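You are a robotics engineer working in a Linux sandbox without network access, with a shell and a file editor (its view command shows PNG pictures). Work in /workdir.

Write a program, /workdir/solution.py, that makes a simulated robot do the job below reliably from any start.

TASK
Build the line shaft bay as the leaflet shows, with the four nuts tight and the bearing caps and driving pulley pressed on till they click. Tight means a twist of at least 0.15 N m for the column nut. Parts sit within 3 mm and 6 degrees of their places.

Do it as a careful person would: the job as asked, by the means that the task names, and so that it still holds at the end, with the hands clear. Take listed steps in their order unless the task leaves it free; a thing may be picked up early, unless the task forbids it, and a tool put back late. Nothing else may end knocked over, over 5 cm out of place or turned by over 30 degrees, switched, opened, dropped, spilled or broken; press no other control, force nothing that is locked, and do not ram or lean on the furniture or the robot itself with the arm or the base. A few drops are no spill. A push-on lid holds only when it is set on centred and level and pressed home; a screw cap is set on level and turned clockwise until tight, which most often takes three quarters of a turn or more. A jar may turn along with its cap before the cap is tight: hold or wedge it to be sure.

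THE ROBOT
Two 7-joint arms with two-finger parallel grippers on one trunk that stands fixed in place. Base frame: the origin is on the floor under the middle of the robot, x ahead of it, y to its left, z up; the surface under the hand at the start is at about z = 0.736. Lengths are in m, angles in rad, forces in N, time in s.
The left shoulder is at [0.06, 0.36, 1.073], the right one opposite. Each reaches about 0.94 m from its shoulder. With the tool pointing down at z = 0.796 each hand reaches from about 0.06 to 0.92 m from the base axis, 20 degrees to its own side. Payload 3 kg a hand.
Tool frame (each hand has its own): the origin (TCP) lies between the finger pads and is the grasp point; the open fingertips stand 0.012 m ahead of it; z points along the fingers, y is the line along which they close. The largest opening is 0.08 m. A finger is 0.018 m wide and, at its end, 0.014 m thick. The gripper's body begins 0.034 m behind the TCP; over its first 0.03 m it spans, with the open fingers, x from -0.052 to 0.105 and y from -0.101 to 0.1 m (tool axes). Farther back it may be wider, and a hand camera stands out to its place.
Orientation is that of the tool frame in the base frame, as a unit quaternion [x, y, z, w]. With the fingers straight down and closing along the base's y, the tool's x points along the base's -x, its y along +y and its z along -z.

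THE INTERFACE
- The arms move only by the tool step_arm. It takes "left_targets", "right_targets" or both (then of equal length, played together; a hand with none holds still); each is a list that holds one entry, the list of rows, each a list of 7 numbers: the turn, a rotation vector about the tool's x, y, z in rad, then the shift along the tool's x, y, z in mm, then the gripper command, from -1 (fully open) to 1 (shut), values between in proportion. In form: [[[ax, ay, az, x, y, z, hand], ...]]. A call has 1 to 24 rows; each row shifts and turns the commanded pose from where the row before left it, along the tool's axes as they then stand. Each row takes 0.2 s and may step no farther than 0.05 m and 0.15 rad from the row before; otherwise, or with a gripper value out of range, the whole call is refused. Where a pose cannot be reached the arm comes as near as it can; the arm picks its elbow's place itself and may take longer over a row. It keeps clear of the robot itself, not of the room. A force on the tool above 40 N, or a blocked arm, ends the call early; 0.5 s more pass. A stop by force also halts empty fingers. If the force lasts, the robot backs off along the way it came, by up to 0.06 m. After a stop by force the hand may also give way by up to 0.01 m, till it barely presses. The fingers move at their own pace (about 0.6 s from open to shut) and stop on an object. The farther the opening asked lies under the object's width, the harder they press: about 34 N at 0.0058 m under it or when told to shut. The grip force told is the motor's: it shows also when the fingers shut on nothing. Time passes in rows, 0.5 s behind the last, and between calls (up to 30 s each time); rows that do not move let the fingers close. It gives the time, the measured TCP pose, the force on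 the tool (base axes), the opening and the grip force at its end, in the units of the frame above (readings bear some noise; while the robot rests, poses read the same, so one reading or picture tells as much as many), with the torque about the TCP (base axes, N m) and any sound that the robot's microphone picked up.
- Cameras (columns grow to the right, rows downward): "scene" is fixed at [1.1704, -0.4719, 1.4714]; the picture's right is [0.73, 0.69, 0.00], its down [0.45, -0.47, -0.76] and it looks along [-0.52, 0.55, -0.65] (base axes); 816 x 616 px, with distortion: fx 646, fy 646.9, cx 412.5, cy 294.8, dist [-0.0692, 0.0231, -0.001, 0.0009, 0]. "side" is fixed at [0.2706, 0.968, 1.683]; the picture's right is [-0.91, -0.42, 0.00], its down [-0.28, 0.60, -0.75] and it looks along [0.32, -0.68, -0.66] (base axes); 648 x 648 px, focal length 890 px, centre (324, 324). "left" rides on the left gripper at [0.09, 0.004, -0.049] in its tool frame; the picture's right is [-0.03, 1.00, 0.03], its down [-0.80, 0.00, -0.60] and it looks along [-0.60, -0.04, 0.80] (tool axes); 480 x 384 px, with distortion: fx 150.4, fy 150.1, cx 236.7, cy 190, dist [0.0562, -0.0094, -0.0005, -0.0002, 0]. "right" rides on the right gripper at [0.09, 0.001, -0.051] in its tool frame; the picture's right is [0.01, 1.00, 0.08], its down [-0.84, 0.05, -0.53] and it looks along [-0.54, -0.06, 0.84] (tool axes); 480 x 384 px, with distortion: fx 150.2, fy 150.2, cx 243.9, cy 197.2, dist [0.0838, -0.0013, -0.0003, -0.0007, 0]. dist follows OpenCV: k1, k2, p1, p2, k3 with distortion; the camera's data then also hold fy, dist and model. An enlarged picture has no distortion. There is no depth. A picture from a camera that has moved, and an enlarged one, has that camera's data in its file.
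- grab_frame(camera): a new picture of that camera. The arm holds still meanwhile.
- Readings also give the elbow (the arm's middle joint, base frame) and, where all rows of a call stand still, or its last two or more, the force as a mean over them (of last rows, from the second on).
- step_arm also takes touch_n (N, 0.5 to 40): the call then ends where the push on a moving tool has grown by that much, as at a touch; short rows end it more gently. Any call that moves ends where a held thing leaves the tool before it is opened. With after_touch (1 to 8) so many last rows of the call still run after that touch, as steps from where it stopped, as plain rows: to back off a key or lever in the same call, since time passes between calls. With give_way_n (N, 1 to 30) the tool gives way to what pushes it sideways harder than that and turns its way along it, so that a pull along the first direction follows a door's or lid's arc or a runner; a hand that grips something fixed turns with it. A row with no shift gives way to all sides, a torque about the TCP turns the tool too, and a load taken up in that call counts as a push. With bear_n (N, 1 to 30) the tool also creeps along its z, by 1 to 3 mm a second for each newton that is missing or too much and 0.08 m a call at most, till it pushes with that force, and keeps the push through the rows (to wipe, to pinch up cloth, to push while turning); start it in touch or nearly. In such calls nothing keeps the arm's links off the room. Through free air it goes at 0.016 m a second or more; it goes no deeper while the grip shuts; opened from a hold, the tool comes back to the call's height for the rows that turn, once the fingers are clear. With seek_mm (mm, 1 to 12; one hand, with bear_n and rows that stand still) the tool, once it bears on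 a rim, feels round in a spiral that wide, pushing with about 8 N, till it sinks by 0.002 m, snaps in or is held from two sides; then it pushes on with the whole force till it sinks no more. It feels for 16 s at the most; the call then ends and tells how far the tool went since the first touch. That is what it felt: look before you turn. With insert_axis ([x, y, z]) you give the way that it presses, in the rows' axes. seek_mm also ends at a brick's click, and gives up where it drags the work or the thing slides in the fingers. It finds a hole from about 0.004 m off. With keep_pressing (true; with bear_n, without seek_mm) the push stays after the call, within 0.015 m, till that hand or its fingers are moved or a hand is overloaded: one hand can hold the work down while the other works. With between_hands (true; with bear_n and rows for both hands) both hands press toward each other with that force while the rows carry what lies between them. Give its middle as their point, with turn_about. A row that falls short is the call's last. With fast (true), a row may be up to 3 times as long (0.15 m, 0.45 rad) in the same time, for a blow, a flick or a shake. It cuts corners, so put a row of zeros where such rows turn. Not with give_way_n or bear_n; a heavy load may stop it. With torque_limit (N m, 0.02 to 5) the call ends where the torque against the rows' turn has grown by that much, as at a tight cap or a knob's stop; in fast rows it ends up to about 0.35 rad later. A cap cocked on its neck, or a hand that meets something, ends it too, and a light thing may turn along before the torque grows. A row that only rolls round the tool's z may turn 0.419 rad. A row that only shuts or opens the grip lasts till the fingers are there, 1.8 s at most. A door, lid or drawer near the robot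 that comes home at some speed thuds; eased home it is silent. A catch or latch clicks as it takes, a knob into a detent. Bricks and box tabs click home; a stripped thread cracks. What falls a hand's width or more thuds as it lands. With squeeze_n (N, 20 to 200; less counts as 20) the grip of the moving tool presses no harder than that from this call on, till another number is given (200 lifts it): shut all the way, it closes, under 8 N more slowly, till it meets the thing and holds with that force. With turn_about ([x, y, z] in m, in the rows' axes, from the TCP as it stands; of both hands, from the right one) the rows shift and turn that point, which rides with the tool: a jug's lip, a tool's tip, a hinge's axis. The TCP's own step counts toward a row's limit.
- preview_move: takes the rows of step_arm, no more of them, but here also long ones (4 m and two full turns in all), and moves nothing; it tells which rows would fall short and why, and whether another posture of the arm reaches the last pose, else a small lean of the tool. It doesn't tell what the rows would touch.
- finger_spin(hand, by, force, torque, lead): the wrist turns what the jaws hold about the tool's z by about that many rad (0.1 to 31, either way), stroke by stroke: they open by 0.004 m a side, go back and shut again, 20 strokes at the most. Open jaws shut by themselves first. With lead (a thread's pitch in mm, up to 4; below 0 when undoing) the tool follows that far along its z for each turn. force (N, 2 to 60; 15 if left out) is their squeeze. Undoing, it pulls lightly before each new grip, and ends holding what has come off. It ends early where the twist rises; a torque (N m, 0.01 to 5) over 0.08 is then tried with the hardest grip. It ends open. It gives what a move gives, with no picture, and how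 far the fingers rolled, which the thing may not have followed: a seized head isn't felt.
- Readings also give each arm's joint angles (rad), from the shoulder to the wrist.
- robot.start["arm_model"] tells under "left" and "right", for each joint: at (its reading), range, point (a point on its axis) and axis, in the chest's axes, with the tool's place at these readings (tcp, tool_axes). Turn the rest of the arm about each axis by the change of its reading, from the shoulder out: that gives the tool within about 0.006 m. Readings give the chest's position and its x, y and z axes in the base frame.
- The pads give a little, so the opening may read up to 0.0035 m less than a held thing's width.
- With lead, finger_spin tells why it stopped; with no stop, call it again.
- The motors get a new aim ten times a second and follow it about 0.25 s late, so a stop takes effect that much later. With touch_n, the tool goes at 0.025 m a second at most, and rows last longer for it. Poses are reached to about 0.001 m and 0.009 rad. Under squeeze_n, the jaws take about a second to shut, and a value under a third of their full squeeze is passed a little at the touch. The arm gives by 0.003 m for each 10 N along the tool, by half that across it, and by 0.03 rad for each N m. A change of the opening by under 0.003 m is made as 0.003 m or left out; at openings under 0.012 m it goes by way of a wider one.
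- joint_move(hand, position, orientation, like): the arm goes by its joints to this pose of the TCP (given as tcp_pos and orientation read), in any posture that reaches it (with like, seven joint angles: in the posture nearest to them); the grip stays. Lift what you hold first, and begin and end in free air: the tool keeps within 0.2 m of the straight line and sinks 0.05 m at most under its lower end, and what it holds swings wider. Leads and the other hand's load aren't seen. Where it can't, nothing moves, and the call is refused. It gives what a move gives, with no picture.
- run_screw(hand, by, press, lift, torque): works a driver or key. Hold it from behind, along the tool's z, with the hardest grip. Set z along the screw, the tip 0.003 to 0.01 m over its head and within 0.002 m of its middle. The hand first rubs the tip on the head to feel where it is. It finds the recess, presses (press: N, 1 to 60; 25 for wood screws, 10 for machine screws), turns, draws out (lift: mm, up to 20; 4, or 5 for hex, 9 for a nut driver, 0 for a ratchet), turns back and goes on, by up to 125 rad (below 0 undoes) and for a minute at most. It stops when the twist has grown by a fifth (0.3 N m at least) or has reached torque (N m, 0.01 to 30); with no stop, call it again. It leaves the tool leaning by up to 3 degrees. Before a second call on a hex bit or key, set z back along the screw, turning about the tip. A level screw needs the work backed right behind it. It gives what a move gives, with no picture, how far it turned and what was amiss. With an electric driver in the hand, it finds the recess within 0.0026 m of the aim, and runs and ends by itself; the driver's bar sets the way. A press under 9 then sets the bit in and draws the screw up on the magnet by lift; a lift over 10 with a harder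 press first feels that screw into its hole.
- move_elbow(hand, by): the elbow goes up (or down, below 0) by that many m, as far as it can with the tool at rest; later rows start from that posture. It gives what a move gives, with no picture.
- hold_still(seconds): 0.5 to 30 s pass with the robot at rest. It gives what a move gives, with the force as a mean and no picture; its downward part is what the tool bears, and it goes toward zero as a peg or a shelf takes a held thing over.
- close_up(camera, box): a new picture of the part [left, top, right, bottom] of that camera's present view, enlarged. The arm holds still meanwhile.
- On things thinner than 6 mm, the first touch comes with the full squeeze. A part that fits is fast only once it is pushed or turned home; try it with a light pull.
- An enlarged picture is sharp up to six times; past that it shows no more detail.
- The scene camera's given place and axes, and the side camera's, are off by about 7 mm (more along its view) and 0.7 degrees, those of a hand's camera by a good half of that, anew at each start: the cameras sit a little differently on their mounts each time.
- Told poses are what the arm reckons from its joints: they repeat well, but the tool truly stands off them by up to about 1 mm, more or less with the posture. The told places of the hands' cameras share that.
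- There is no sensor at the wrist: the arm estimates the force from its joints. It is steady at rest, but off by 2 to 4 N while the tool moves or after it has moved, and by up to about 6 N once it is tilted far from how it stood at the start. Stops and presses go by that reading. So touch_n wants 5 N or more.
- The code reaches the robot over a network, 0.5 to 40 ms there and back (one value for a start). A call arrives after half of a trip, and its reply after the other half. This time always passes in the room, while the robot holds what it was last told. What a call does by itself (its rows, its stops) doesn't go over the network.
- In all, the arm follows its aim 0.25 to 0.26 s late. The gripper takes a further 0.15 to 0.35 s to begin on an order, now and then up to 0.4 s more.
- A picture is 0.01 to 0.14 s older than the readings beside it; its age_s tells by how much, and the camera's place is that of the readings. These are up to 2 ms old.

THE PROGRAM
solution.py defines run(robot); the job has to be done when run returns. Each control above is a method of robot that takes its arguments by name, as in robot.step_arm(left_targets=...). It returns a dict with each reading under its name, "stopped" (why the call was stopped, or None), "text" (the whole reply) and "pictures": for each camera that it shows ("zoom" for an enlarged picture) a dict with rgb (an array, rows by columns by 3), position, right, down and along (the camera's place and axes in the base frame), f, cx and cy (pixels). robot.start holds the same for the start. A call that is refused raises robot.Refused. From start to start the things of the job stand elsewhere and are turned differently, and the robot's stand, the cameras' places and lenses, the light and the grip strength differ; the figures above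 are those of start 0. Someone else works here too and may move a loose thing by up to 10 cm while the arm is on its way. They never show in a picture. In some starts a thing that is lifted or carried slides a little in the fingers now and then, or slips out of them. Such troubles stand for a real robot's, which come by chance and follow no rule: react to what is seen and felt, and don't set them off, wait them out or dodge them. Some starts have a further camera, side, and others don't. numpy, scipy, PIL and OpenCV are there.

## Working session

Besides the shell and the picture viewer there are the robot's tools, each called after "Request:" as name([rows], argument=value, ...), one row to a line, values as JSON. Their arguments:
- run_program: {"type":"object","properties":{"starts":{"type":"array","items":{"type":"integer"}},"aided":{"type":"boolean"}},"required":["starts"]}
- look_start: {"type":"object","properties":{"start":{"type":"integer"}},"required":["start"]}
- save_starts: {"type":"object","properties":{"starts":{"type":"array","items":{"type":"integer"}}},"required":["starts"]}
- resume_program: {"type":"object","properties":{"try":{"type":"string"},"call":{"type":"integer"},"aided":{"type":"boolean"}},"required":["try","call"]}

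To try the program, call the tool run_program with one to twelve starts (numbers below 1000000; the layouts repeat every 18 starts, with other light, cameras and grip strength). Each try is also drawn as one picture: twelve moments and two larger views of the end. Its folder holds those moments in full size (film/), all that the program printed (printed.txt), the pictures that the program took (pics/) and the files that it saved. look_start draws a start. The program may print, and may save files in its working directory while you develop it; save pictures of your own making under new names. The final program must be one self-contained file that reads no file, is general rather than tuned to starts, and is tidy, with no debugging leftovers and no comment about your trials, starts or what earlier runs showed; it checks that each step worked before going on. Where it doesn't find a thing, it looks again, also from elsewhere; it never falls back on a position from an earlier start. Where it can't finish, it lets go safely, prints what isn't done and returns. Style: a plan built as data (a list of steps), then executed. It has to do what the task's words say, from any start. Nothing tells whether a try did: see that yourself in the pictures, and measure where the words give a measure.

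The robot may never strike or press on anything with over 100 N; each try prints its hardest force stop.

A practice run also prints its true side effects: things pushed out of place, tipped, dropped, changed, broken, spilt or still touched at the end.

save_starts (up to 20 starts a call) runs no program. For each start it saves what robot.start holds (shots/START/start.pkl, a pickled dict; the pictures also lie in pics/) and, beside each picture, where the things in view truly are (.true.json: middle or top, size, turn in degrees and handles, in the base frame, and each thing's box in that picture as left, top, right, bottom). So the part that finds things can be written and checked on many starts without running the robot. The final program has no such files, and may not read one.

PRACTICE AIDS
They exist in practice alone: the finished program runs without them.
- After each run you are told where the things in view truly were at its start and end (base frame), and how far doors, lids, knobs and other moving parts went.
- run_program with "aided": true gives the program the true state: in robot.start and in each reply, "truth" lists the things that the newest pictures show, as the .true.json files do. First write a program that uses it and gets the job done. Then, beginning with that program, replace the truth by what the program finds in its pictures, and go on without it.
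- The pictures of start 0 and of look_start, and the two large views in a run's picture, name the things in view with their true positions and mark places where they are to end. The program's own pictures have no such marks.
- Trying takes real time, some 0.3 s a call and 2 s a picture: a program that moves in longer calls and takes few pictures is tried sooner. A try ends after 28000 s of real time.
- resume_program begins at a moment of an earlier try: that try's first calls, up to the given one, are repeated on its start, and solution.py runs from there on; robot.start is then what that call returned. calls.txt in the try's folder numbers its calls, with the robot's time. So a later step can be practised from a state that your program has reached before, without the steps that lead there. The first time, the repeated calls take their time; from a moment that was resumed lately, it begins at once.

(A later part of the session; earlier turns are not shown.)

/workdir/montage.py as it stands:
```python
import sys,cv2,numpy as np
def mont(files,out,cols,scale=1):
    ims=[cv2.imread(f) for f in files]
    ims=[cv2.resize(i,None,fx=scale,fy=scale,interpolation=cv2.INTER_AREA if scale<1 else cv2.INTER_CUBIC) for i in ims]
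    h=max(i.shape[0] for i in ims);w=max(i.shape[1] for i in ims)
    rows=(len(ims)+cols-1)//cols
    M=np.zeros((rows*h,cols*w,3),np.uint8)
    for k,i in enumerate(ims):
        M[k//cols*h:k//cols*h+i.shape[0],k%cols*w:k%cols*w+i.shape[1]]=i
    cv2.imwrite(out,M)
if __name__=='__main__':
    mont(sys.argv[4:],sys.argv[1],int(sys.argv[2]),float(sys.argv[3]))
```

Request:
run_program(starts=[14], aided=true)

```text
start 14: the program ran to its end; ended at 1 s after 11 calls; force stops 0; side effects: none; picture: runs/002_start14/film.png
truly, at the start (base frame, m): bay floor middle [0.759, -0.131, 0.756], turned -94.0 degrees; bay column middle [0.888, 0.051, 0.808], turned -119.0 degrees; bay column middle [0.932, 0.147, 0.808], turned -147.0 degrees; bay column middle [0.842, -0.382, 0.808], turned -73.0 degrees; bay column middle [0.867, -0.465, 0.808], turned -59.0 degrees; bay girder middle [0.731, 0.226, 0.752], turned -99.0 degrees; shaft bearing middle [0.632, 0.055, 0.755], turned 89.0 degrees; bay girder middle [0.815, 0.31, 0.752], turned -75.0 degrees; shaft bearing middle [0.62, 0.108, 0.755], turned -100.0 degrees; line shaft middle [0.692, -0.404, 0.774], turned 146.0 degrees; column nut middle [0.596, -0.03, 0.749], turned -113.0 degrees; column nut middle [0.597, -0.098, 0.749], turned -96.0 degrees; column nut middle [0.603, -0.175, 0.749], turned -61.0 degrees; column nut middle [0.56, -0.181, 0.749], turned -88.0 degrees; bearing cap middle [0.832, 0.137, 0.753], turned 112.0 degrees; bearing cap middle [0.787, 0.102, 0.753], turned -81.0 degrees
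truly, at the end (base frame, m): bay floor middle [0.759, -0.131, 0.756], turned -94.0 degrees; bay column middle [0.888, 0.051, 0.808], turned -119.0 degrees; bay column middle [0.932, 0.147, 0.808], turned -147.0 degrees; bay column middle [0.842, -0.382, 0.808], turned -73.0 degrees; bay column middle [0.867, -0.465, 0.808], turned -59.0 degrees; bay girder middle [0.731, 0.226, 0.752], turned -99.0 degrees; shaft bearing middle [0.632, 0.055, 0.755], turned 89.0 degrees; bay girder middle [0.815, 0.31, 0.752], turned -75.0 degrees; shaft bearing middle [0.62, 0.108, 0.755], turned -100.0 degrees; line shaft middle [0.692, -0.404, 0.774], turned 146.0 degrees; column nut middle [0.596, -0.03, 0.749], turned -113.0 degrees; column nut middle [0.597, -0.098, 0.749], turned -96.0 degrees; column nut middle [0.603, -0.175, 0.749], turned -61.0 degrees; column nut middle [0.56, -0.181, 0.749], turned -88.0 degrees; bearing cap middle [0.832, 0.137, 0.753], turned 112.0 degrees; bearing cap middle [0.787, 0.102, 0.753], turned -81.0 degrees
2.32 times; it has an f, cx and cy of its own
{'position': array([0.4685, 0.5348, 1.6001]), 'right': array([-0.8712, -0.4909,  0.    ]), 'down': array([-0.3724,  0.661 , -0.6515]), 'along': array([ 0.3198, -0.5676, -0.7587]), 'f': 1385.0, 'cx': 628.6, 'cy': 536.1, 'age_s': 0.021, 'rgb': (612, 816, 3)}
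```

```bash
cd /workdir; ls -R runs/002_start14; cat runs/002_start14/calls.txt; cd runs/002_start14/pics; python3 ../../../montage.py ../../../v/a.png 2 1 00[2-5]*zoom.png; python3 ../../../montage.py ../../../v/b.png 2 1 00[7-9]*zoom.png 010*zoom.png
```

```text
runs/002_start14:
calls.txt
film
film.png
pics
printed.txt
solution.py

runs/002_start14/film:
00_0s.png
01_0s.png
02_0s.png
03_0s.png
04_0s.png
05_0s.png
06_1s.png
07_1s.png
08_1s.png
09_1s.png
10_1s.png
11_1s.png

runs/002_start14/pics:
000_left.json
000_left.png
000_right.json
000_right.png
000_scene.json
000_scene.png
000_side.json
000_side.png
001_zoom.json
001_zoom.png
002_zoom.json
002_zoom.png
003_zoom.json
003_zoom.png
004_zoom.json
004_zoom.png
005_zoom.json
005_zoom.png
006_zoom.json
006_zoom.png
007_zoom.json
007_zoom.png
008_zoom.json
008_zoom.png
009_zoom.json
009_zoom.png
010_zoom.json
010_zoom.png
011_zoom.json
011_zoom.png
1 0.1 s close_up
2 0.1 s close_up
3 0.2 s close_up
4 0.2 s close_up
5 0.3 s close_up
6 0.3 s close_up
7 0.3 s close_up
8 0.4 s close_up
9 0.5 s close_up
10 0.5 s close_up
11 0.6 s close_up
```

View /workdir/runs/002_start14/pics/001_zoom.png

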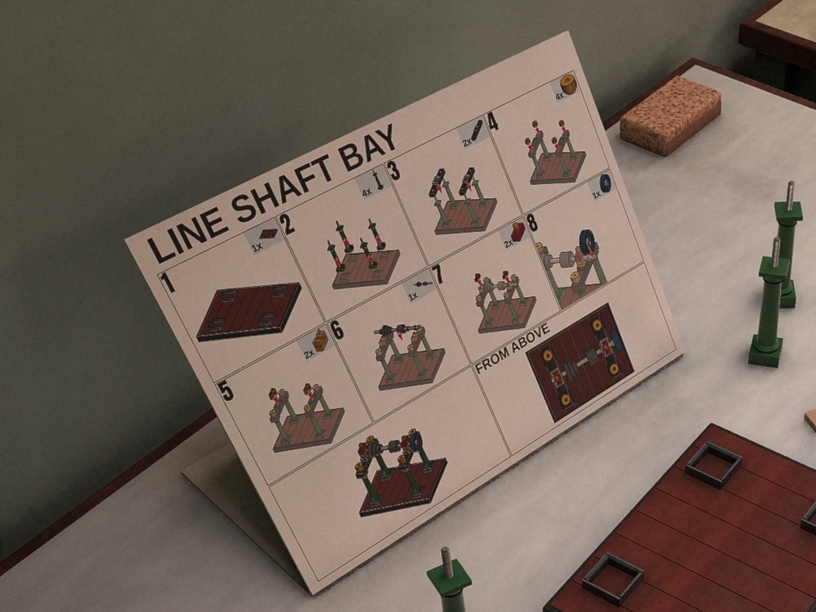

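View /workdir/v/a.png

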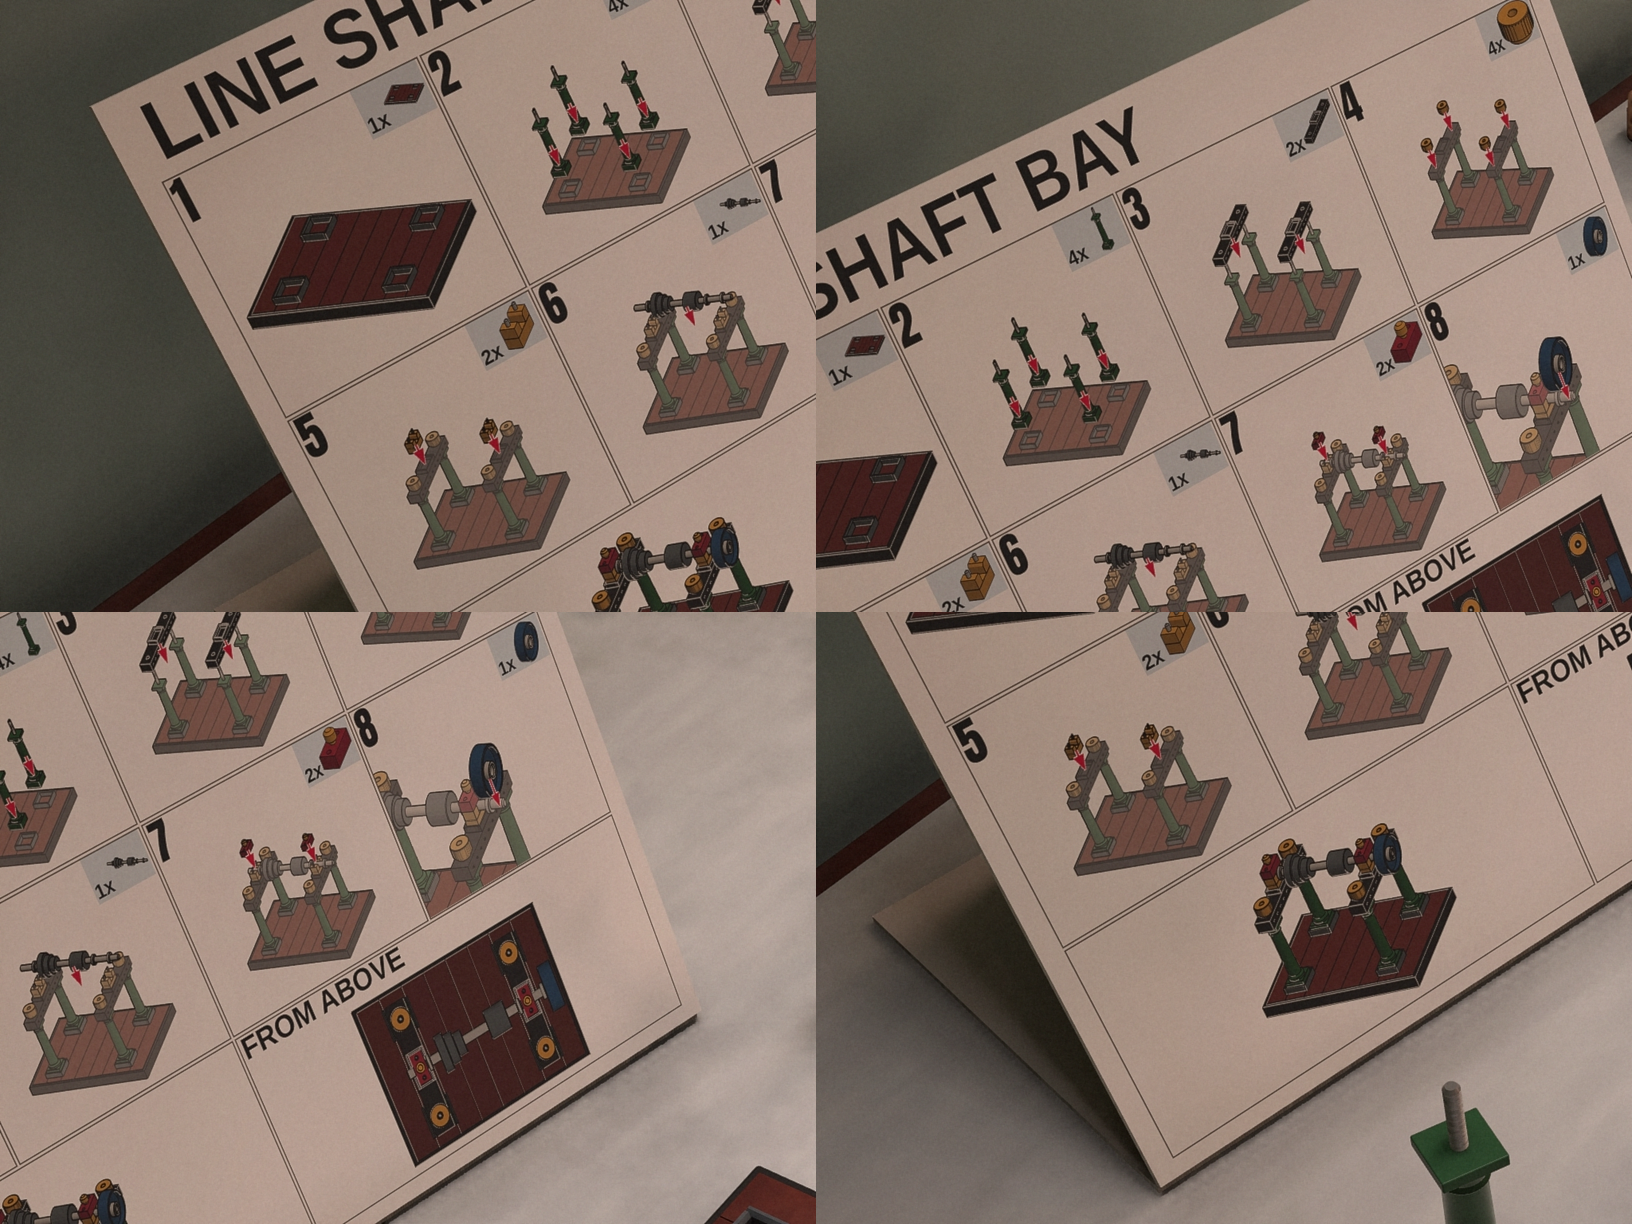

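View /workdir/v/b.png

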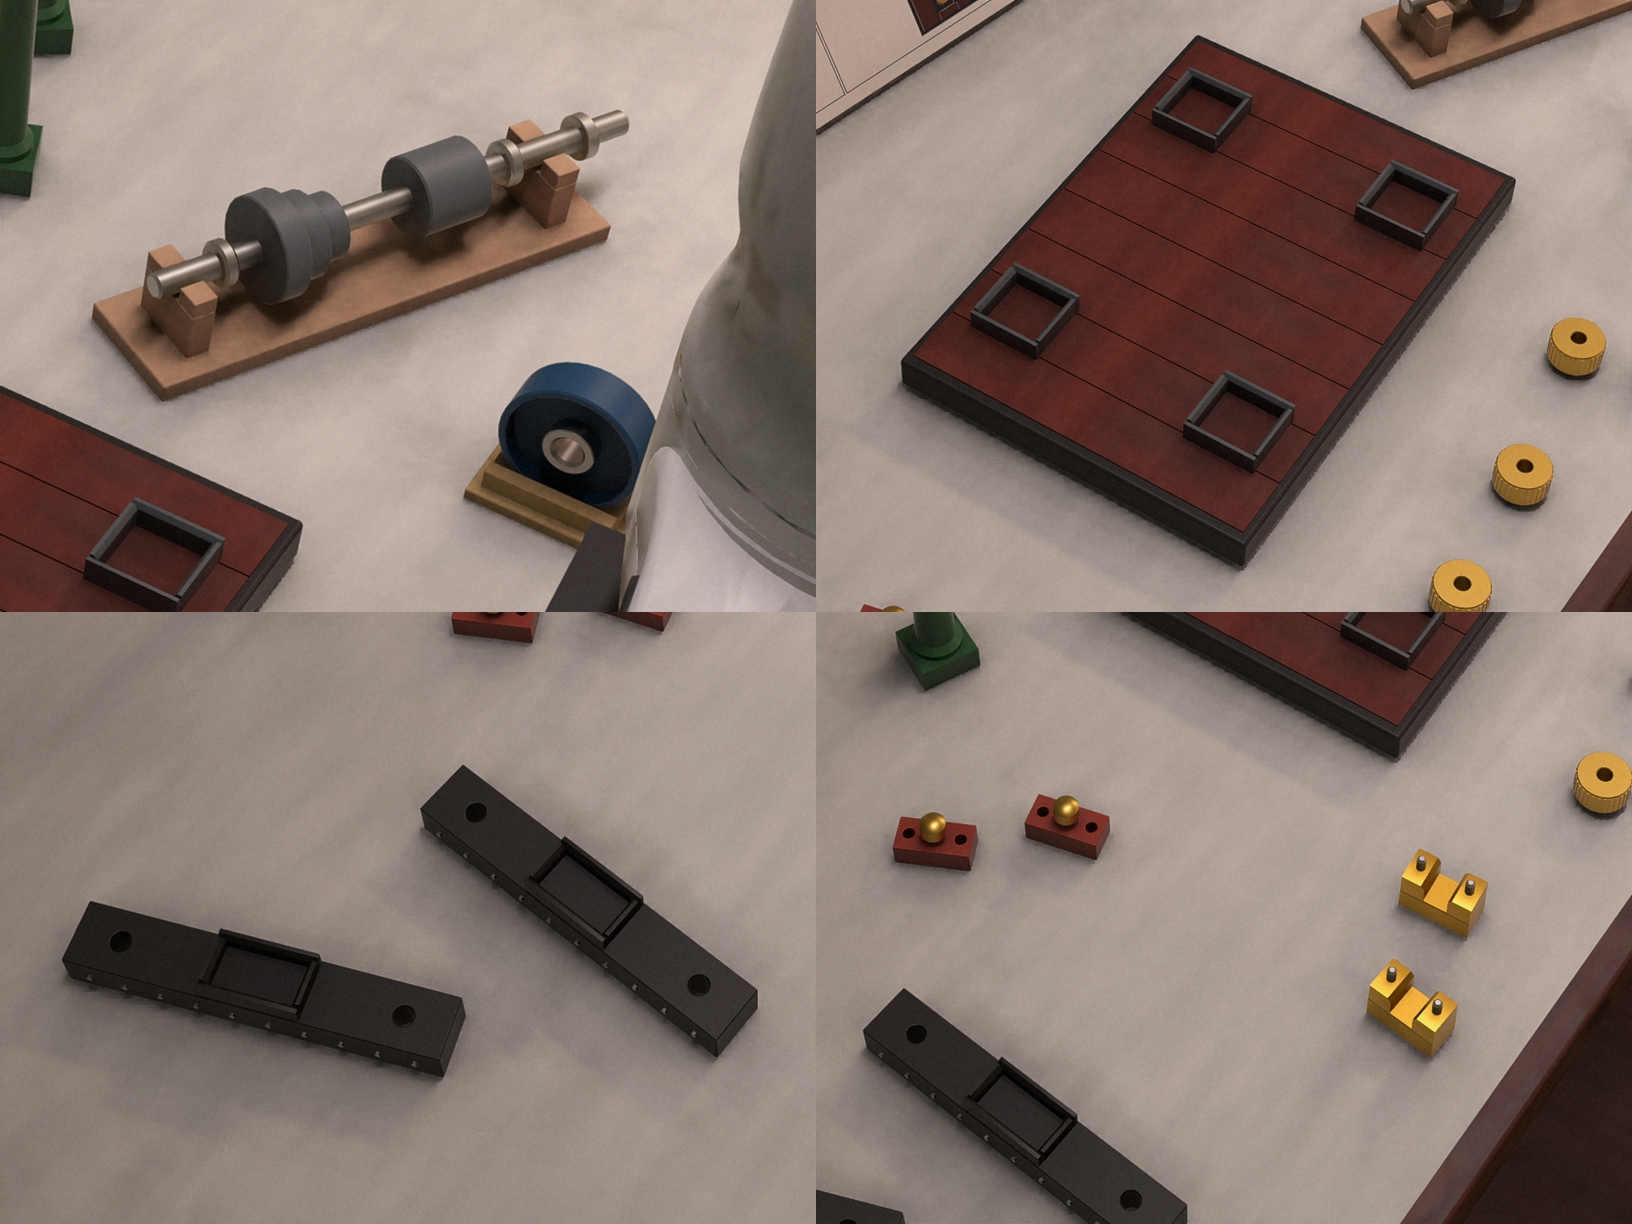

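```bash
cd /workdir
cat > xlib.py <<'E'
import numpy as np, time, pickle
from scipy.spatial.transform import Rotation as Rot
def down(yaw, tilt=0.0):
    R=Rot.from_euler('z',yaw,degrees=True).as_matrix()@np.diag([-1.,1,-1])
    return R@Rot.from_euler('y',tilt,degrees=True).as_matrix()
class X:
    def __init__(s,robot):
        s.r=robot; s.last=robot.start; s.grip={'left':-1,'right':-1}
    def pose(s,h):
        return np.array(s.last[h+'_tcp_pos']),Rot.from_quat(s.last[h+'_orientation']).as_matrix()
    def rows(s,h,p,R,step=0.045,astep=0.14):
        p0,R0=s.pose(h); p=np.array(p,float)
        rv=Rot.from_matrix(R0.T@R).as_rotvec()
        n=max(1,int(np.ceil(max(np.linalg.norm(p-p0)/step,np.linalg.norm(rv)/astep))))
        rows=[]
        for k in range(n):
            Rk=R0@Rot.from_rotvec(rv*k/n).as_matrix()
            rows.append([*(rv/n),*(Rk.T@(p-p0)/n*1000),s.grip[h]])
        return [[float(v) for v in r] for r in rows]
    def go(s,h,p,R,step=0.045,**kw):
        rows=s.rows(h,p,R,step)
        for i in range(0,len(rows),24):
            t=time.time()
            s.last=s.r.step_arm(**{h+'_targets':[rows[i:i+24]]},**kw)
        q,Q=s.pose(h)
        print('go',h,np.round(p,4),'err mm',np.round((q-p)*1000,1),'deg',np.round(Rot.from_matrix(Q@R.T).as_rotvec(degrees=True),2),'F',s.last[h+'_contact_force'],s.last['stopped'],'t',s.last['t'],'real %.1f'%(time.time()-t),list(s.last['pictures']))
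        return s.last
E
cat > solution.py <<'E'
import numpy as np, sys, os, time
print(os.getcwd())
sys.path.insert(0,'/workdir')
from xlib import *
def run(robot):
    x=X(robot)
    print(robot.start.get('truth'))
    r=x.go('right',[0.76,-0.13,0.95],down(0))
    print(r['text']); print(r.keys())
    t=time.time()
    r=robot.grab_frame(camera='right'); print(time.time()-t, r['text'], r.keys())
    for b in ([160,60,320,188],[200,100,280,164],[0,0,480,384],[100,100,200,200],[100,100,140,132]):
        t=time.time()
        r=robot.close_up(camera='right',box=b); print(time.time()-t,r['text'],r.keys(),{k:(v if k!='rgb' else v.shape) for k,v in r['pictures']['zoom'].items()})
    r=robot.hold_still(seconds=0.5); print(r['text'])
    x.last=r
    x.go('right',[0.76,-0.13,0.90],down(40))
    x.go('right',[0.76,-0.13,0.90],down(40))
    x.go('right',[0.76,-0.13,0.90],down(40))
    r=robot.preview_move(right_targets=[[[0,0,0,-300,0,0,-1],[0,0,3,0,0,0,-1]]]); print(r['text'],r.keys())
    x.grip['right']=1
    x.go('right',[0.76,-0.13,0.90],down(40))
    r=robot.grab_frame(camera='right')
E
```

```text
(no output)
```

Request:
run_program(starts=[14], aided=true)

```text
start 14: the program ran to its end; ended at 8 s after 14 calls; force stops 0; side effects: none; picture: runs/003_start14/film.png
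truly, at the start (base frame, m): bay floor middle [0.759, -0.131, 0.756], turned -94.0 degrees; bay column middle [0.888, 0.051, 0.808], turned -119.0 degrees; bay column middle [0.932, 0.147, 0.808], turned -147.0 degrees; bay column middle [0.842, -0.382, 0.808], turned -73.0 degrees; bay column middle [0.867, -0.465, 0.808], turned -59.0 degrees; bay girder middle [0.731, 0.226, 0.752], turned -99.0 degrees; shaft bearing middle [0.632, 0.055, 0.755], turned 89.0 degrees; bay girder middle [0.815, 0.31, 0.752], turned -75.0 degrees; shaft bearing middle [0.62, 0.108, 0.755], turned -100.0 degrees; line shaft middle [0.692, -0.404, 0.774], turned 146.0 degrees; column nut middle [0.596, -0.03, 0.749], turned -113.0 degrees; column nut middle [0.597, -0.098, 0.749], turned -96.0 degrees; column nut middle [0.603, -0.175, 0.749], turned -61.0 degrees; column nut middle [0.56, -0.181, 0.749], turned -88.0 degrees; bearing cap middle [0.832, 0.137, 0.753], turned 112.0 degrees; bearing cap middle [0.787, 0.102, 0.753], turned -81.0 degrees
truly, at the end (base frame, m): bay floor middle [0.759, -0.131, 0.756], turned -94.0 degrees; bay column middle [0.888, 0.051, 0.808], turned -119.0 degrees; bay column middle [0.932, 0.147, 0.808], turned -147.0 degrees; bay column middle [0.842, -0.382, 0.808], turned -73.0 degrees; bay column middle [0.867, -0.465, 0.808], turned -59.0 degrees; bay girder middle [0.731, 0.226, 0.752], turned -99.0 degrees; shaft bearing middle [0.632, 0.055, 0.755], turned 89.0 degrees; bay girder middle [0.815, 0.31, 0.752], turned -75.0 degrees; shaft bearing middle [0.62, 0.108, 0.755], turned -100.0 degrees; line shaft middle [0.692, -0.404, 0.774], turned 146.0 degrees; column nut middle [0.596, -0.03, 0.749], turned -113.0 degrees; column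 nut middle [0.597, -0.098, 0.749], turned -96.0 degrees; column nut middle [0.603, -0.175, 0.749], turned -61.0 degrees; column nut middle [0.56, -0.181, 0.749], turned -88.0 degrees; bearing cap middle [0.832, 0.137, 0.753], turned 112.0 degrees; bearing cap middle [0.787, 0.102, 0.753], turned -81.0 degrees
down': array([0.7851, 0.0791, 0.6143]), 'along': array([ 0.6175, -0.0211, -0.7864]), 'f': 188.1, 'cx': 254.9, 'cy': 182.9, 'age_s': 0.045, 'rgb': (384, 480, 3)}
0.273545503616333 3.91 times; it has an f, cx and cy of its own dict_keys(['stopped', 'text', '3.91 times; it has an f, cx and cy of its own', 'truth', 'pictures']) {'position': array([ 0.6748, -0.1299,  0.9937]), 'right': array([-0.0491,  0.9967, -0.0652]), 'down': array([0.785 , 0.0789, 0.6145]), 'along': array([ 0.6176, -0.021 , -0.7862]), 'f': 774.2, 'cx': 610.1, 'cy': 338.5, 'age_s': 0.018, 'rgb': (384, 480, 3)}
0.3123481273651123 12.27 times; it has an f, cx and cy of its own dict_keys(['stopped', 'text', '12.27 times; it has an f, cx and cy of its own', 'truth', 'pictures']) {'position': array([ 0.6748, -0.1301,  0.9938]), 'right': array([-0.0489,  0.9967, -0.065 ]), 'down': array([0.7846, 0.0785, 0.6151]), 'along': array([ 0.6181, -0.0209, -0.7858]), 'f': 2428.6, 'cx': 1751.2, 'cy': 1048.8, 'age_s': 0.025, 'rgb': (384, 480, 3)}
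t: 3.6
left_tcp_pos: [0.4808, 0.0626, 1.0231]
left_orientation: [0.0, 1.0, -0.001, 0.0]
left_contact_force: [0.5, 0.3, -1.1]
left_mean force: [0.55, 0.25, -1.07]
left_moment: [0.01, 0.1, 0.06]
left_finger_gap: 0.08
left_gripper_force: 0.0
left_joint angles: [0.525, -0.042, 0.089, 2.25, 0.007, 0.932, 0.611]
left_elbow: [0.116, 0.319, 1.3921]
right_tcp_pos: [0.7599, -0.1302, 0.9492]
right_orientation: [0.0, 1.0, 0.0, 0.0]
right_contact_force: [-0.3, -1.5, 0.4]
right_mean force: [-0.26, -1.43, 0.3]
right_moment: [0.03, 0.0, 0.14]
right_finger_gap: 0.08
right_gripper_force: 0.1
right_joint angles: [0.218, 0.719, 0.138, 1.33, -0.101, 1.1, 0.368]
right_elbow: [0.3208, -0.291, 1.2571]
chest position: [0.0, 0.0001, 1.0732]
chest axes: [[1.0, 0.0, 0.0], [0.0, 1.0, 0.0], [0.0, 0.0, 1.0]]
go right [ 0.76 -0.13  0.9 ] err mm [-0.1  0.2  0.5] deg [-0.15  0.07  0.39] F [-0.7, -1.1, 1.4] None t 5.2 real 0.6 []
go right [ 0.76 -0.13  0.9 ] err mm [ 0.1 -0.7  0.3] deg [ 0.01 -0.36 -0.38] F [-0.2, 0.8, 0.5] None t 5.9 real 0.8 []
go right [ 0.76 -0.13  0.9 ] err mm [0.1 0.  0.3] deg [0.24 0.33 0.24] F [0.2, -0.4, 0.6] None t 6.6 real 0.3 []
right hand would fall short: row 1, 2 (row 1: the arm is stretched; short by 0.226 m and 0.0 rad; no clear posture reaches the last pose from here) dict_keys(['stopped', 'text', 'right hand would fall short', 'truth', 'pictures'])
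go right [ 0.76 -0.13  0.9 ] err mm [-0.1  0.1 -0.9] deg [-0.15  0.07 -0.38] F [0.6, -0.3, 0.2] None t 7.9 real 0.5 []
```

```bash
cd /workdir; cut -c1-420 runs/003_start14/printed.txt | head -40; cd runs/003_start14/pics; ls | grep png | tr '\n' ' '; python3 ../../../montage.py ../../../v/a.png 3 1.3 00[1-9]*.png 01*.png
```

```text
/workdir/runs/003_start14
[{'name': 'bay floor', 'centre': [0.759, -0.131, 0.756], 'size': [0.25, 0.176, 0.03], 'yaw': -94.0, 'tilt': 0, 'foot_top_z': [0.741, 0.771]}, {'name': 'bay column', 'centre': [0.888, 0.051, 0.808], 'size': [0.028, 0.028, 0.134], 'yaw': -119.0, 'tilt': 0, 'foot_top_z': [0.741, 0.875]}, {'name': 'bay column', 'centre': [0.932, 0.147, 0.808], 'size': [0.028, 0.028, 0.134], 'yaw': -147.0, 'tilt': 0, 'foot_top_z': [0.741,
go right [ 0.76 -0.13  0.95] err mm [-0.3 -0.4 -0.3] deg [-0.11  0.11  0.  ] F [-0.6, -1.3, 0.2] None t 2.4 real 1.0 []
t: 2.4
left_tcp_pos: [0.4806, 0.0625, 1.0233]
left_orientation: [0.0, 1.0, -0.001, 0.0]
left_contact_force: [0.9, 0.6, -0.4]
left_moment: [-0.08, 0.09, -0.07]
left_finger_gap: 0.08
left_gripper_force: 0.2
left_joint angles: [0.525, -0.042, 0.089, 2.25, 0.007, 0.932, 0.611]
left_elbow: [0.116, 0.319, 1.3921]
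right_tcp_pos: [0.7597, -0.1304, 0.9497]
right_orientation: [0.0, 1.0, -0.001, -0.001]
right_contact_force: [-0.6, -1.3, 0.2]
right_moment: [0.12, 0.03, -0.03]
right_finger_gap: 0.08
right_gripper_force: 0.0
right_joint angles: [0.218, 0.721, 0.138, 1.325, -0.103, 1.107, 0.368]
right_elbow: [0.3208, -0.291, 1.2571]
right joints allow a turn about the tool's z of: [1.92, -4.363]
chest position: [-0.0003, -0.0, 1.0732]
chest axes: [[1.0, 0.0001, 0.0003], [-0.0001, 1.0, 0.0001], [-0.0003, -0.0001, 1.0]]
dict_keys(['stopped', 'text', 't', 'left_tcp_pos', 'left_orientation', 'left_contact_force', 'left_moment', 'left_finger_gap', 'left_gripper_force', 'left_joint angles', 'left_elbow', 'right_tcp_pos', 'right_orientation', 'right_contact_force', 'right_moment', 'right_finger_gap', 'right_gripper_force', 'right_joint angles', 'right_elbow', "right joints allow a turn about the tool's z of", 'chest position', 'chest axe
0.4616506099700928 taken dict_keys(['stopped', 'text', 'taken', 'truth', 'pictures'])
0.3137242794036865 3.04 times; it has an f, cx and cy of its own dict_keys(['stopped', 'text', '3.04 times; it has an f, cx and cy of its own', 'truth', 'pictures']) {'position': array([ 0.6756, -0.1296,  0.9944]), 'right': array([-0.049 ,  0.9967, -0.0655]), 'down': array([0.7849, 0.079 , 0.6145]), 'along': array([ 0.6176, -0.0212, -0.7862]), 'f': 601.6, 'cx': 262.2, 'cy': 381.6, 'age_s': 0.031, 'rgb': (384, 480, 3)
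0.3137350082397461 6.03 times; it has an f, cx and cy of its own dict_keys(['stopped', 'text', '6.03 times; it has an f, cx and cy of its own', 'truth', 'pictures']) {'position': array([ 0.6756, -0.1296,  0.9941]), 'right': array([-0.0492,  0.9967, -0.0653]), 'down': array([0.785 , 0.079 , 0.6144]), 'along': array([ 0.6175, -0.021 , -0.7862]), 'f': 1193.8, 'cx': 285.2, 'cy': 526.9, 'age_s': 0.038, 'rgb': (384, 480, 3
0.34259676933288574 0.95 times; it has an f, cx and cy of its own dict_keys(['stopped', 'text', '0.95 times; it has an f, cx and cy of its own', 'truth', 'pictures']) {'position': array([ 0.675 , -0.1297,  0.9938]), 'right': array([-0.0493,  0.9967, -0.0654]), 'down': array([0.7851, 0.0791, 0.6143]), 'along': array([ 0.6175, -0.0211, -0.7864]), 'f': 188.1, 'cx': 254.9, 'cy': 182.9, 'age_s': 0.045, 'rgb': (384, 480, 3
0.273545503616333 3.91 times; it has an f, cx and cy of its own dict_keys(['stopped', 'text', '3.91 times; it has an f, cx and cy of its own', 'truth', 'pictures']) {'position': array([ 0.6748, -0.1299,  0.9937]), 'right': array([-0.0491,  0.9967, -0.0652]), 'down': array([0.785 , 0.0789, 0.6145]), 'along': array([ 0.6176, -0.021 , -0.7862]), 'f': 774.2, 'cx': 610.1, 'cy': 338.5, 'age_s': 0.018, 'rgb': (384, 480, 3)}
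0.3123481273651123 12.27 times; it has an f, cx and cy of its own dict_keys(['stopped', 'text', '12.27 times; it has an f, cx and cy of its own', 'truth', 'pictures']) {'position': array([ 0.6748, -0.1301,  0.9938]), 'right': array([-0.0489,  0.9967, -0.065 ]), 'down': array([0.7846, 0.0785, 0.6151]), 'along': array([ 0.6181, -0.0209, -0.7858]), 'f': 2428.6, 'cx': 1751.2, 'cy': 1048.8, 'age_s': 0.025, 'rgb': (384, 48
t: 3.6
left_tcp_pos: [0.4808, 0.0626, 1.0231]
left_orientation: [0.0, 1.0, -0.001, 0.0]
left_contact_force: [0.5, 0.3, -1.1]
left_mean force: [0.55, 0.25, -1.07]
left_moment: [0.01, 0.1, 0.06]
left_finger_gap: 0.08
left_gripper_force: 0.0
left_joint angles: [0.525, -0.042, 0.089, 2.25, 0.007, 0.932, 0.611]
left_elbow: [0.116, 0.319, 1.3921]
000_left.png 000_right.png 000_scene.png 000_side.png 002_right.png 003_zoom.png 004_zoom.png 005_zoom.png 006_zoom.png 007_zoom.png 015_right.png 
```

View /workdir/v/a.png

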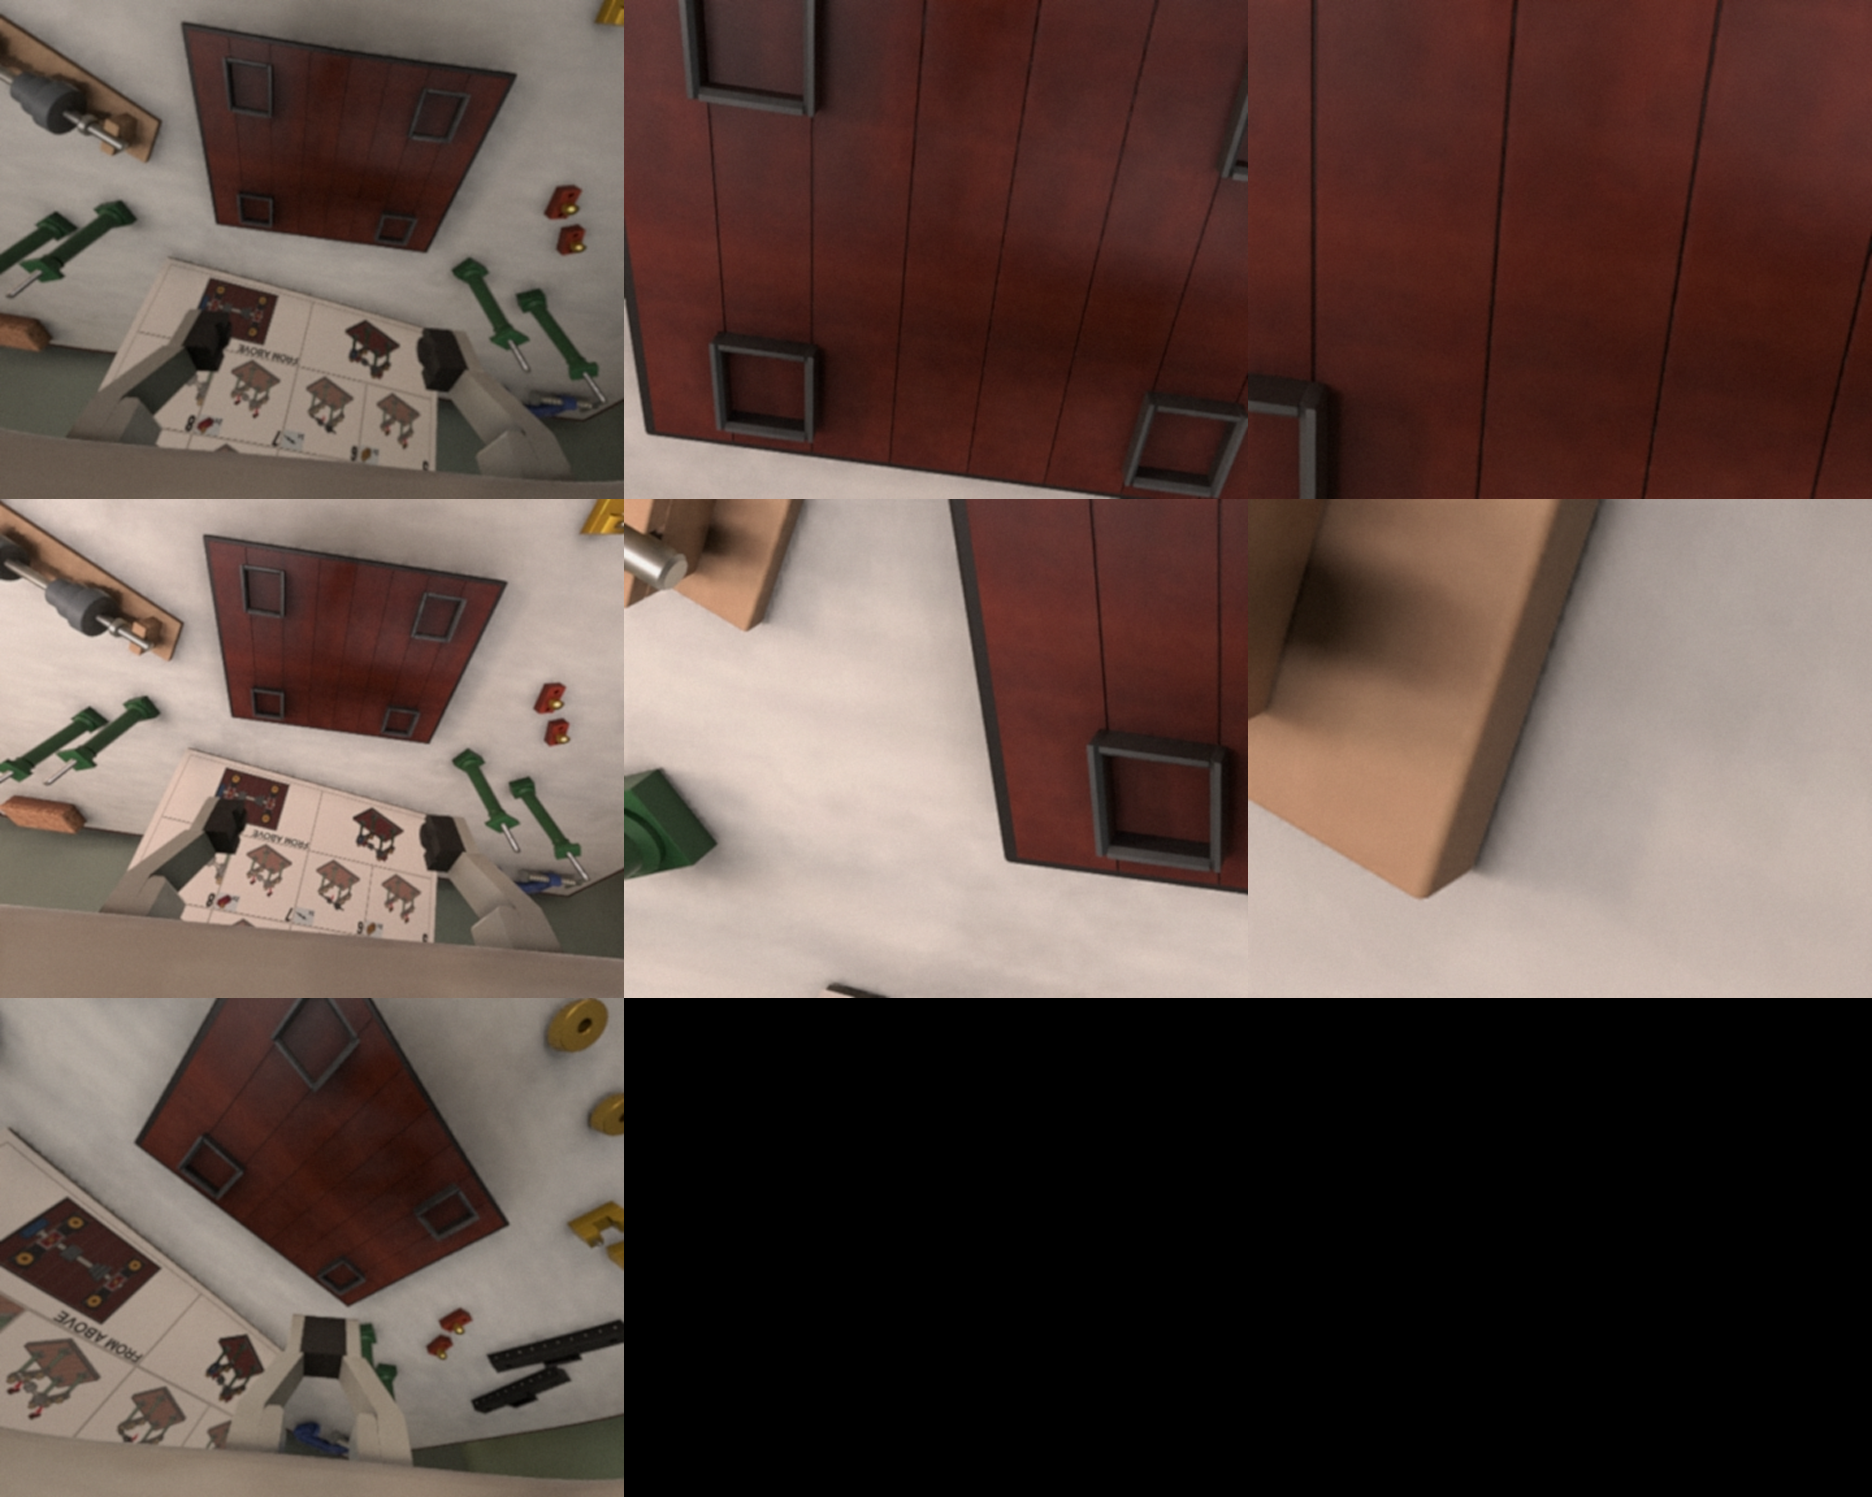

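```bash
cd /workdir; cat > solution.py <<'E'
import numpy as np, sys, os, time
sys.path.insert(0,'/workdir')
from xlib import *
def run(robot):
    x=X(robot)
    P=np.array([0.76,-0.13,0.95]);R=down(20)
    def show(tag,r):
        x.last=r; q,Q=x.pose('right')
        print(tag,r['t'],np.round((q-P)*1000,1),np.round(Rot.from_matrix(Q@R.T).as_rotvec(degrees=True),2),r['right_contact_force'],r['right_moment'])
    x.go('right',P,R)
    for i in range(8): show('hold',robot.hold_still(seconds=0.5))
    for i in range(5): show('zero',robot.step_arm(right_targets=[[[0,0,0,0,0,0,-1]]]))
    for i in range(4): show('z+.3',robot.step_arm(right_targets=[[[0,0,0,0,0,0.3,-1]]]))
    for i in range(4): show('y+.3',robot.step_arm(right_targets=[[[0,0,0,0,0.3,0,-1]]]))
    show('back',robot.step_arm(right_targets=[[[0,0,0,0,-1.2,-1.2,-1]]]))
    for i in range(3):
        show('away',robot.step_arm(right_targets=[[[0,0,0,45,0,0,-1]]*3]))
        show('back',robot.step_arm(right_targets=[[[0,0,0,-45,0,0,-1]]*3]))
    for i in range(3): show('hold',robot.hold_still(seconds=0.5))
    for i in range(10):
        p=robot.close_up(camera='right',box=[200,100,280,164])['pictures']['zoom']; print(p['position'],p['along'],p['right'],p['age_s'])
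    show('hold',robot.hold_still(seconds=0.5))
    for g in (0,0.5,0.8,0.3,1,-1):
        r=robot.step_arm(right_targets=[[[0,0,0,0,0,0,g]]]); print(g,r['t'],r['right_finger_gap'],r['right_gripper_force'])
E
```

```text
(no output)
```

Request:
run_program(starts=[14])

```text
start 14: the program ran to its end; ended at 43 s after 49 calls; force stops 0; side effects: none; picture: runs/004_start14/film.png
truly, at the start (base frame, m): bay floor middle [0.759, -0.131, 0.756], turned -94.0 degrees; bay column middle [0.888, 0.051, 0.808], turned -119.0 degrees; bay column middle [0.932, 0.147, 0.808], turned -147.0 degrees; bay column middle [0.842, -0.382, 0.808], turned -73.0 degrees; bay column middle [0.867, -0.465, 0.808], turned -59.0 degrees; bay girder middle [0.731, 0.226, 0.752], turned -99.0 degrees; shaft bearing middle [0.632, 0.055, 0.755], turned 89.0 degrees; bay girder middle [0.815, 0.31, 0.752], turned -75.0 degrees; shaft bearing middle [0.62, 0.108, 0.755], turned -100.0 degrees; line shaft middle [0.692, -0.404, 0.774], turned 146.0 degrees; column nut middle [0.596, -0.03, 0.749], turned -113.0 degrees; column nut middle [0.597, -0.098, 0.749], turned -96.0 degrees; column nut middle [0.603, -0.175, 0.749], turned -61.0 degrees; column nut middle [0.56, -0.181, 0.749], turned -88.0 degrees; bearing cap middle [0.832, 0.137, 0.753], turned 112.0 degrees; bearing cap middle [0.787, 0.102, 0.753], turned -81.0 degrees
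truly, at the end (base frame, m): bay floor middle [0.759, -0.131, 0.756], turned -94.0 degrees; bay column middle [0.888, 0.051, 0.808], turned -119.0 degrees; bay column middle [0.932, 0.147, 0.808], turned -147.0 degrees; bay column middle [0.842, -0.382, 0.808], turned -73.0 degrees; bay column middle [0.867, -0.465, 0.808], turned -59.0 degrees; bay girder middle [0.731, 0.226, 0.752], turned -99.0 degrees; shaft bearing middle [0.632, 0.055, 0.755], turned 89.0 degrees; bay girder middle [0.815, 0.31, 0.752], turned -75.0 degrees; shaft bearing middle [0.62, 0.108, 0.755], turned -100.0 degrees; line shaft middle [0.692, -0.404, 0.774], turned 146.0 degrees; column nut middle [0.596, -0.03, 0.749], turned -113.0 degrees; column nut middle [0.597, -0.098, 0.749], turned -96.0 degrees; column nut middle [0.603, -0.175, 0.749], turned -61.0 degrees; column nut middle [0.56, -0.181, 0.749], turned -88.0 degrees; bearing cap middle [0.832, 0.137, 0.753], turned 112.0 degrees; bearing cap middle [0.787, 0.102, 0.753], turned -81.0 degrees
 0.01, 0.13]
z+.3 15.7 [-0.3 -0.1 -0.5] [-0.13  0.09 -0.19] [-0.2, -1.2, 0.1] [0.05, 0.02, 0.1]
z+.3 16.5 [-0.2  0.  -1.6] [-0.13  0.09 -0.19] [0.1, -0.9, 0.4] [0.05, 0.09, 0.08]
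z+.3 17.2 [-0.2  0.  -1.5] [-0.13  0.09 -0.19] [0.2, -1.0, 0.5] [0.06, 0.09, 0.08]
y+.3 17.9 [-0.2  0.  -1.5] [-0.13  0.09 -0.19] [0.2, -1.1, 0.5] [0.07, 0.08, 0.09]
y+.3 18.6 [-0.2  0.  -1.5] [-0.13  0.09 -0.19] [0.2, -1.0, 0.4] [0.07, 0.09, 0.08]
y+.3 19.4 [-0.9  0.9 -1.4] [-0.13  0.09 -0.19] [-0.1, -1.9, 0.0] [0.22, 0.07, -0.02]
y+.3 20.1 [-0.9  0.8 -1.4] [-0.13  0.09 -0.19] [-0.1, -1.9, -0.1] [0.2, 0.05, -0.01]
back 20.8 [-0.2 -0.2 -0.2] [-0.04  0.23 -0.19] [0.5, -1.3, -0.3] [0.13, -0.02, 0.03]
away 22.7 [-126.1  -45.8   -0.7] [-0.13  0.09 -0.19] [0.1, 0.8, 0.5] [-0.05, 0.14, 0.06]
back 24.6 [0.8 0.  0. ] [-0.13  0.09 -0.19] [-1.4, 0.2, -1.0] [-0.05, 0.04, 0.05]
away 26.5 [-125.7  -45.6   -0.7] [-0.13  0.09 -0.19] [-0.1, 0.2, 0.3] [-0.02, 0.05, 0.07]
back 28.4 [ 0.2 -0.9  0.2] [-0.04  0.23 -0.19] [-1.5, 1.2, -1.0] [-0.08, -0.14, -0.06]
away 30.2 [-1.262e+02 -4.520e+01 -1.000e-01] [-0.13  0.09 -0.19] [0.0, -0.8, 1.1] [0.03, 0.02, -0.09]
back 31.5 [ 0.   1.1 -0.8] [-0.04  0.23 -0.19] [-0.9, 0.1, -0.9] [-0.1, 0.01, 0.11]
hold 32.6 [ 0.8  0.3 -0.4] [-0.13  0.09 -0.19] [-0.8, 0.5, -0.5] [-0.11, 0.0, 0.05]
hold 33.6 [ 0.8  0.3 -0.4] [-0.13  0.09 -0.19] [-0.8, 0.7, -0.5] [-0.12, 0.0, 0.06]
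hold 34.6 [ 0.7  0.3 -0.4] [-0.13  0.09 -0.19] [-0.7, 0.6, -0.5] [-0.11, 0.01, 0.05]
[ 0.6808 -0.1574  0.9943] [ 0.5872  0.1883 -0.7873] [-0.3829  0.9215 -0.0652] 0.038
[ 0.6808 -0.1574  0.9943] [ 0.5872  0.1883 -0.7873] [-0.3829  0.9215 -0.0652] 0.035
[ 0.6808 -0.1574  0.9943] [ 0.5872  0.1883 -0.7873] [-0.3829  0.9215 -0.0652] 0.042
[ 0.6808 -0.1574  0.9943] [ 0.5872  0.1883 -0.7873] [-0.3829  0.9215 -0.0652] 0.015
[ 0.6808 -0.1574  0.9943] [ 0.5872  0.1883 -0.7873] [-0.3829  0.9215 -0.0652] 0.032
[ 0.6808 -0.1574  0.9943] [ 0.5872  0.1883 -0.7873] [-0.3829  0.9215 -0.0652] 0.029
[ 0.6808 -0.1574  0.9943] [ 0.5872  0.1883 -0.7873] [-0.3829  0.9215 -0.0652] 0.036
[ 0.6808 -0.1574  0.9943] [ 0.5872  0.1883 -0.7873] [-0.3829  0.9215 -0.0652] 0.042
[ 0.6808 -0.1574  0.9943] [ 0.5872  0.1883 -0.7873] [-0.3829  0.9215 -0.0652] 0.016
[ 0.6808 -0.1574  0.9943] [ 0.5872  0.1883 -0.7873] [-0.3829  0.9215 -0.0652] 0.046
hold 36.0 [ 0.8  0.3 -0.4] [-0.13  0.09 -0.19] [-0.6, 0.6, -0.5] [-0.11, 0.02, 0.06]
0 37.2 0.04 0.1
0.5 38.3 0.02 0.2
0.8 39.2 0.008 0.1
0.3 40.4 0.028 0.1
1 41.5 0.0 28.9
-1 42.8 0.08 0.0
```

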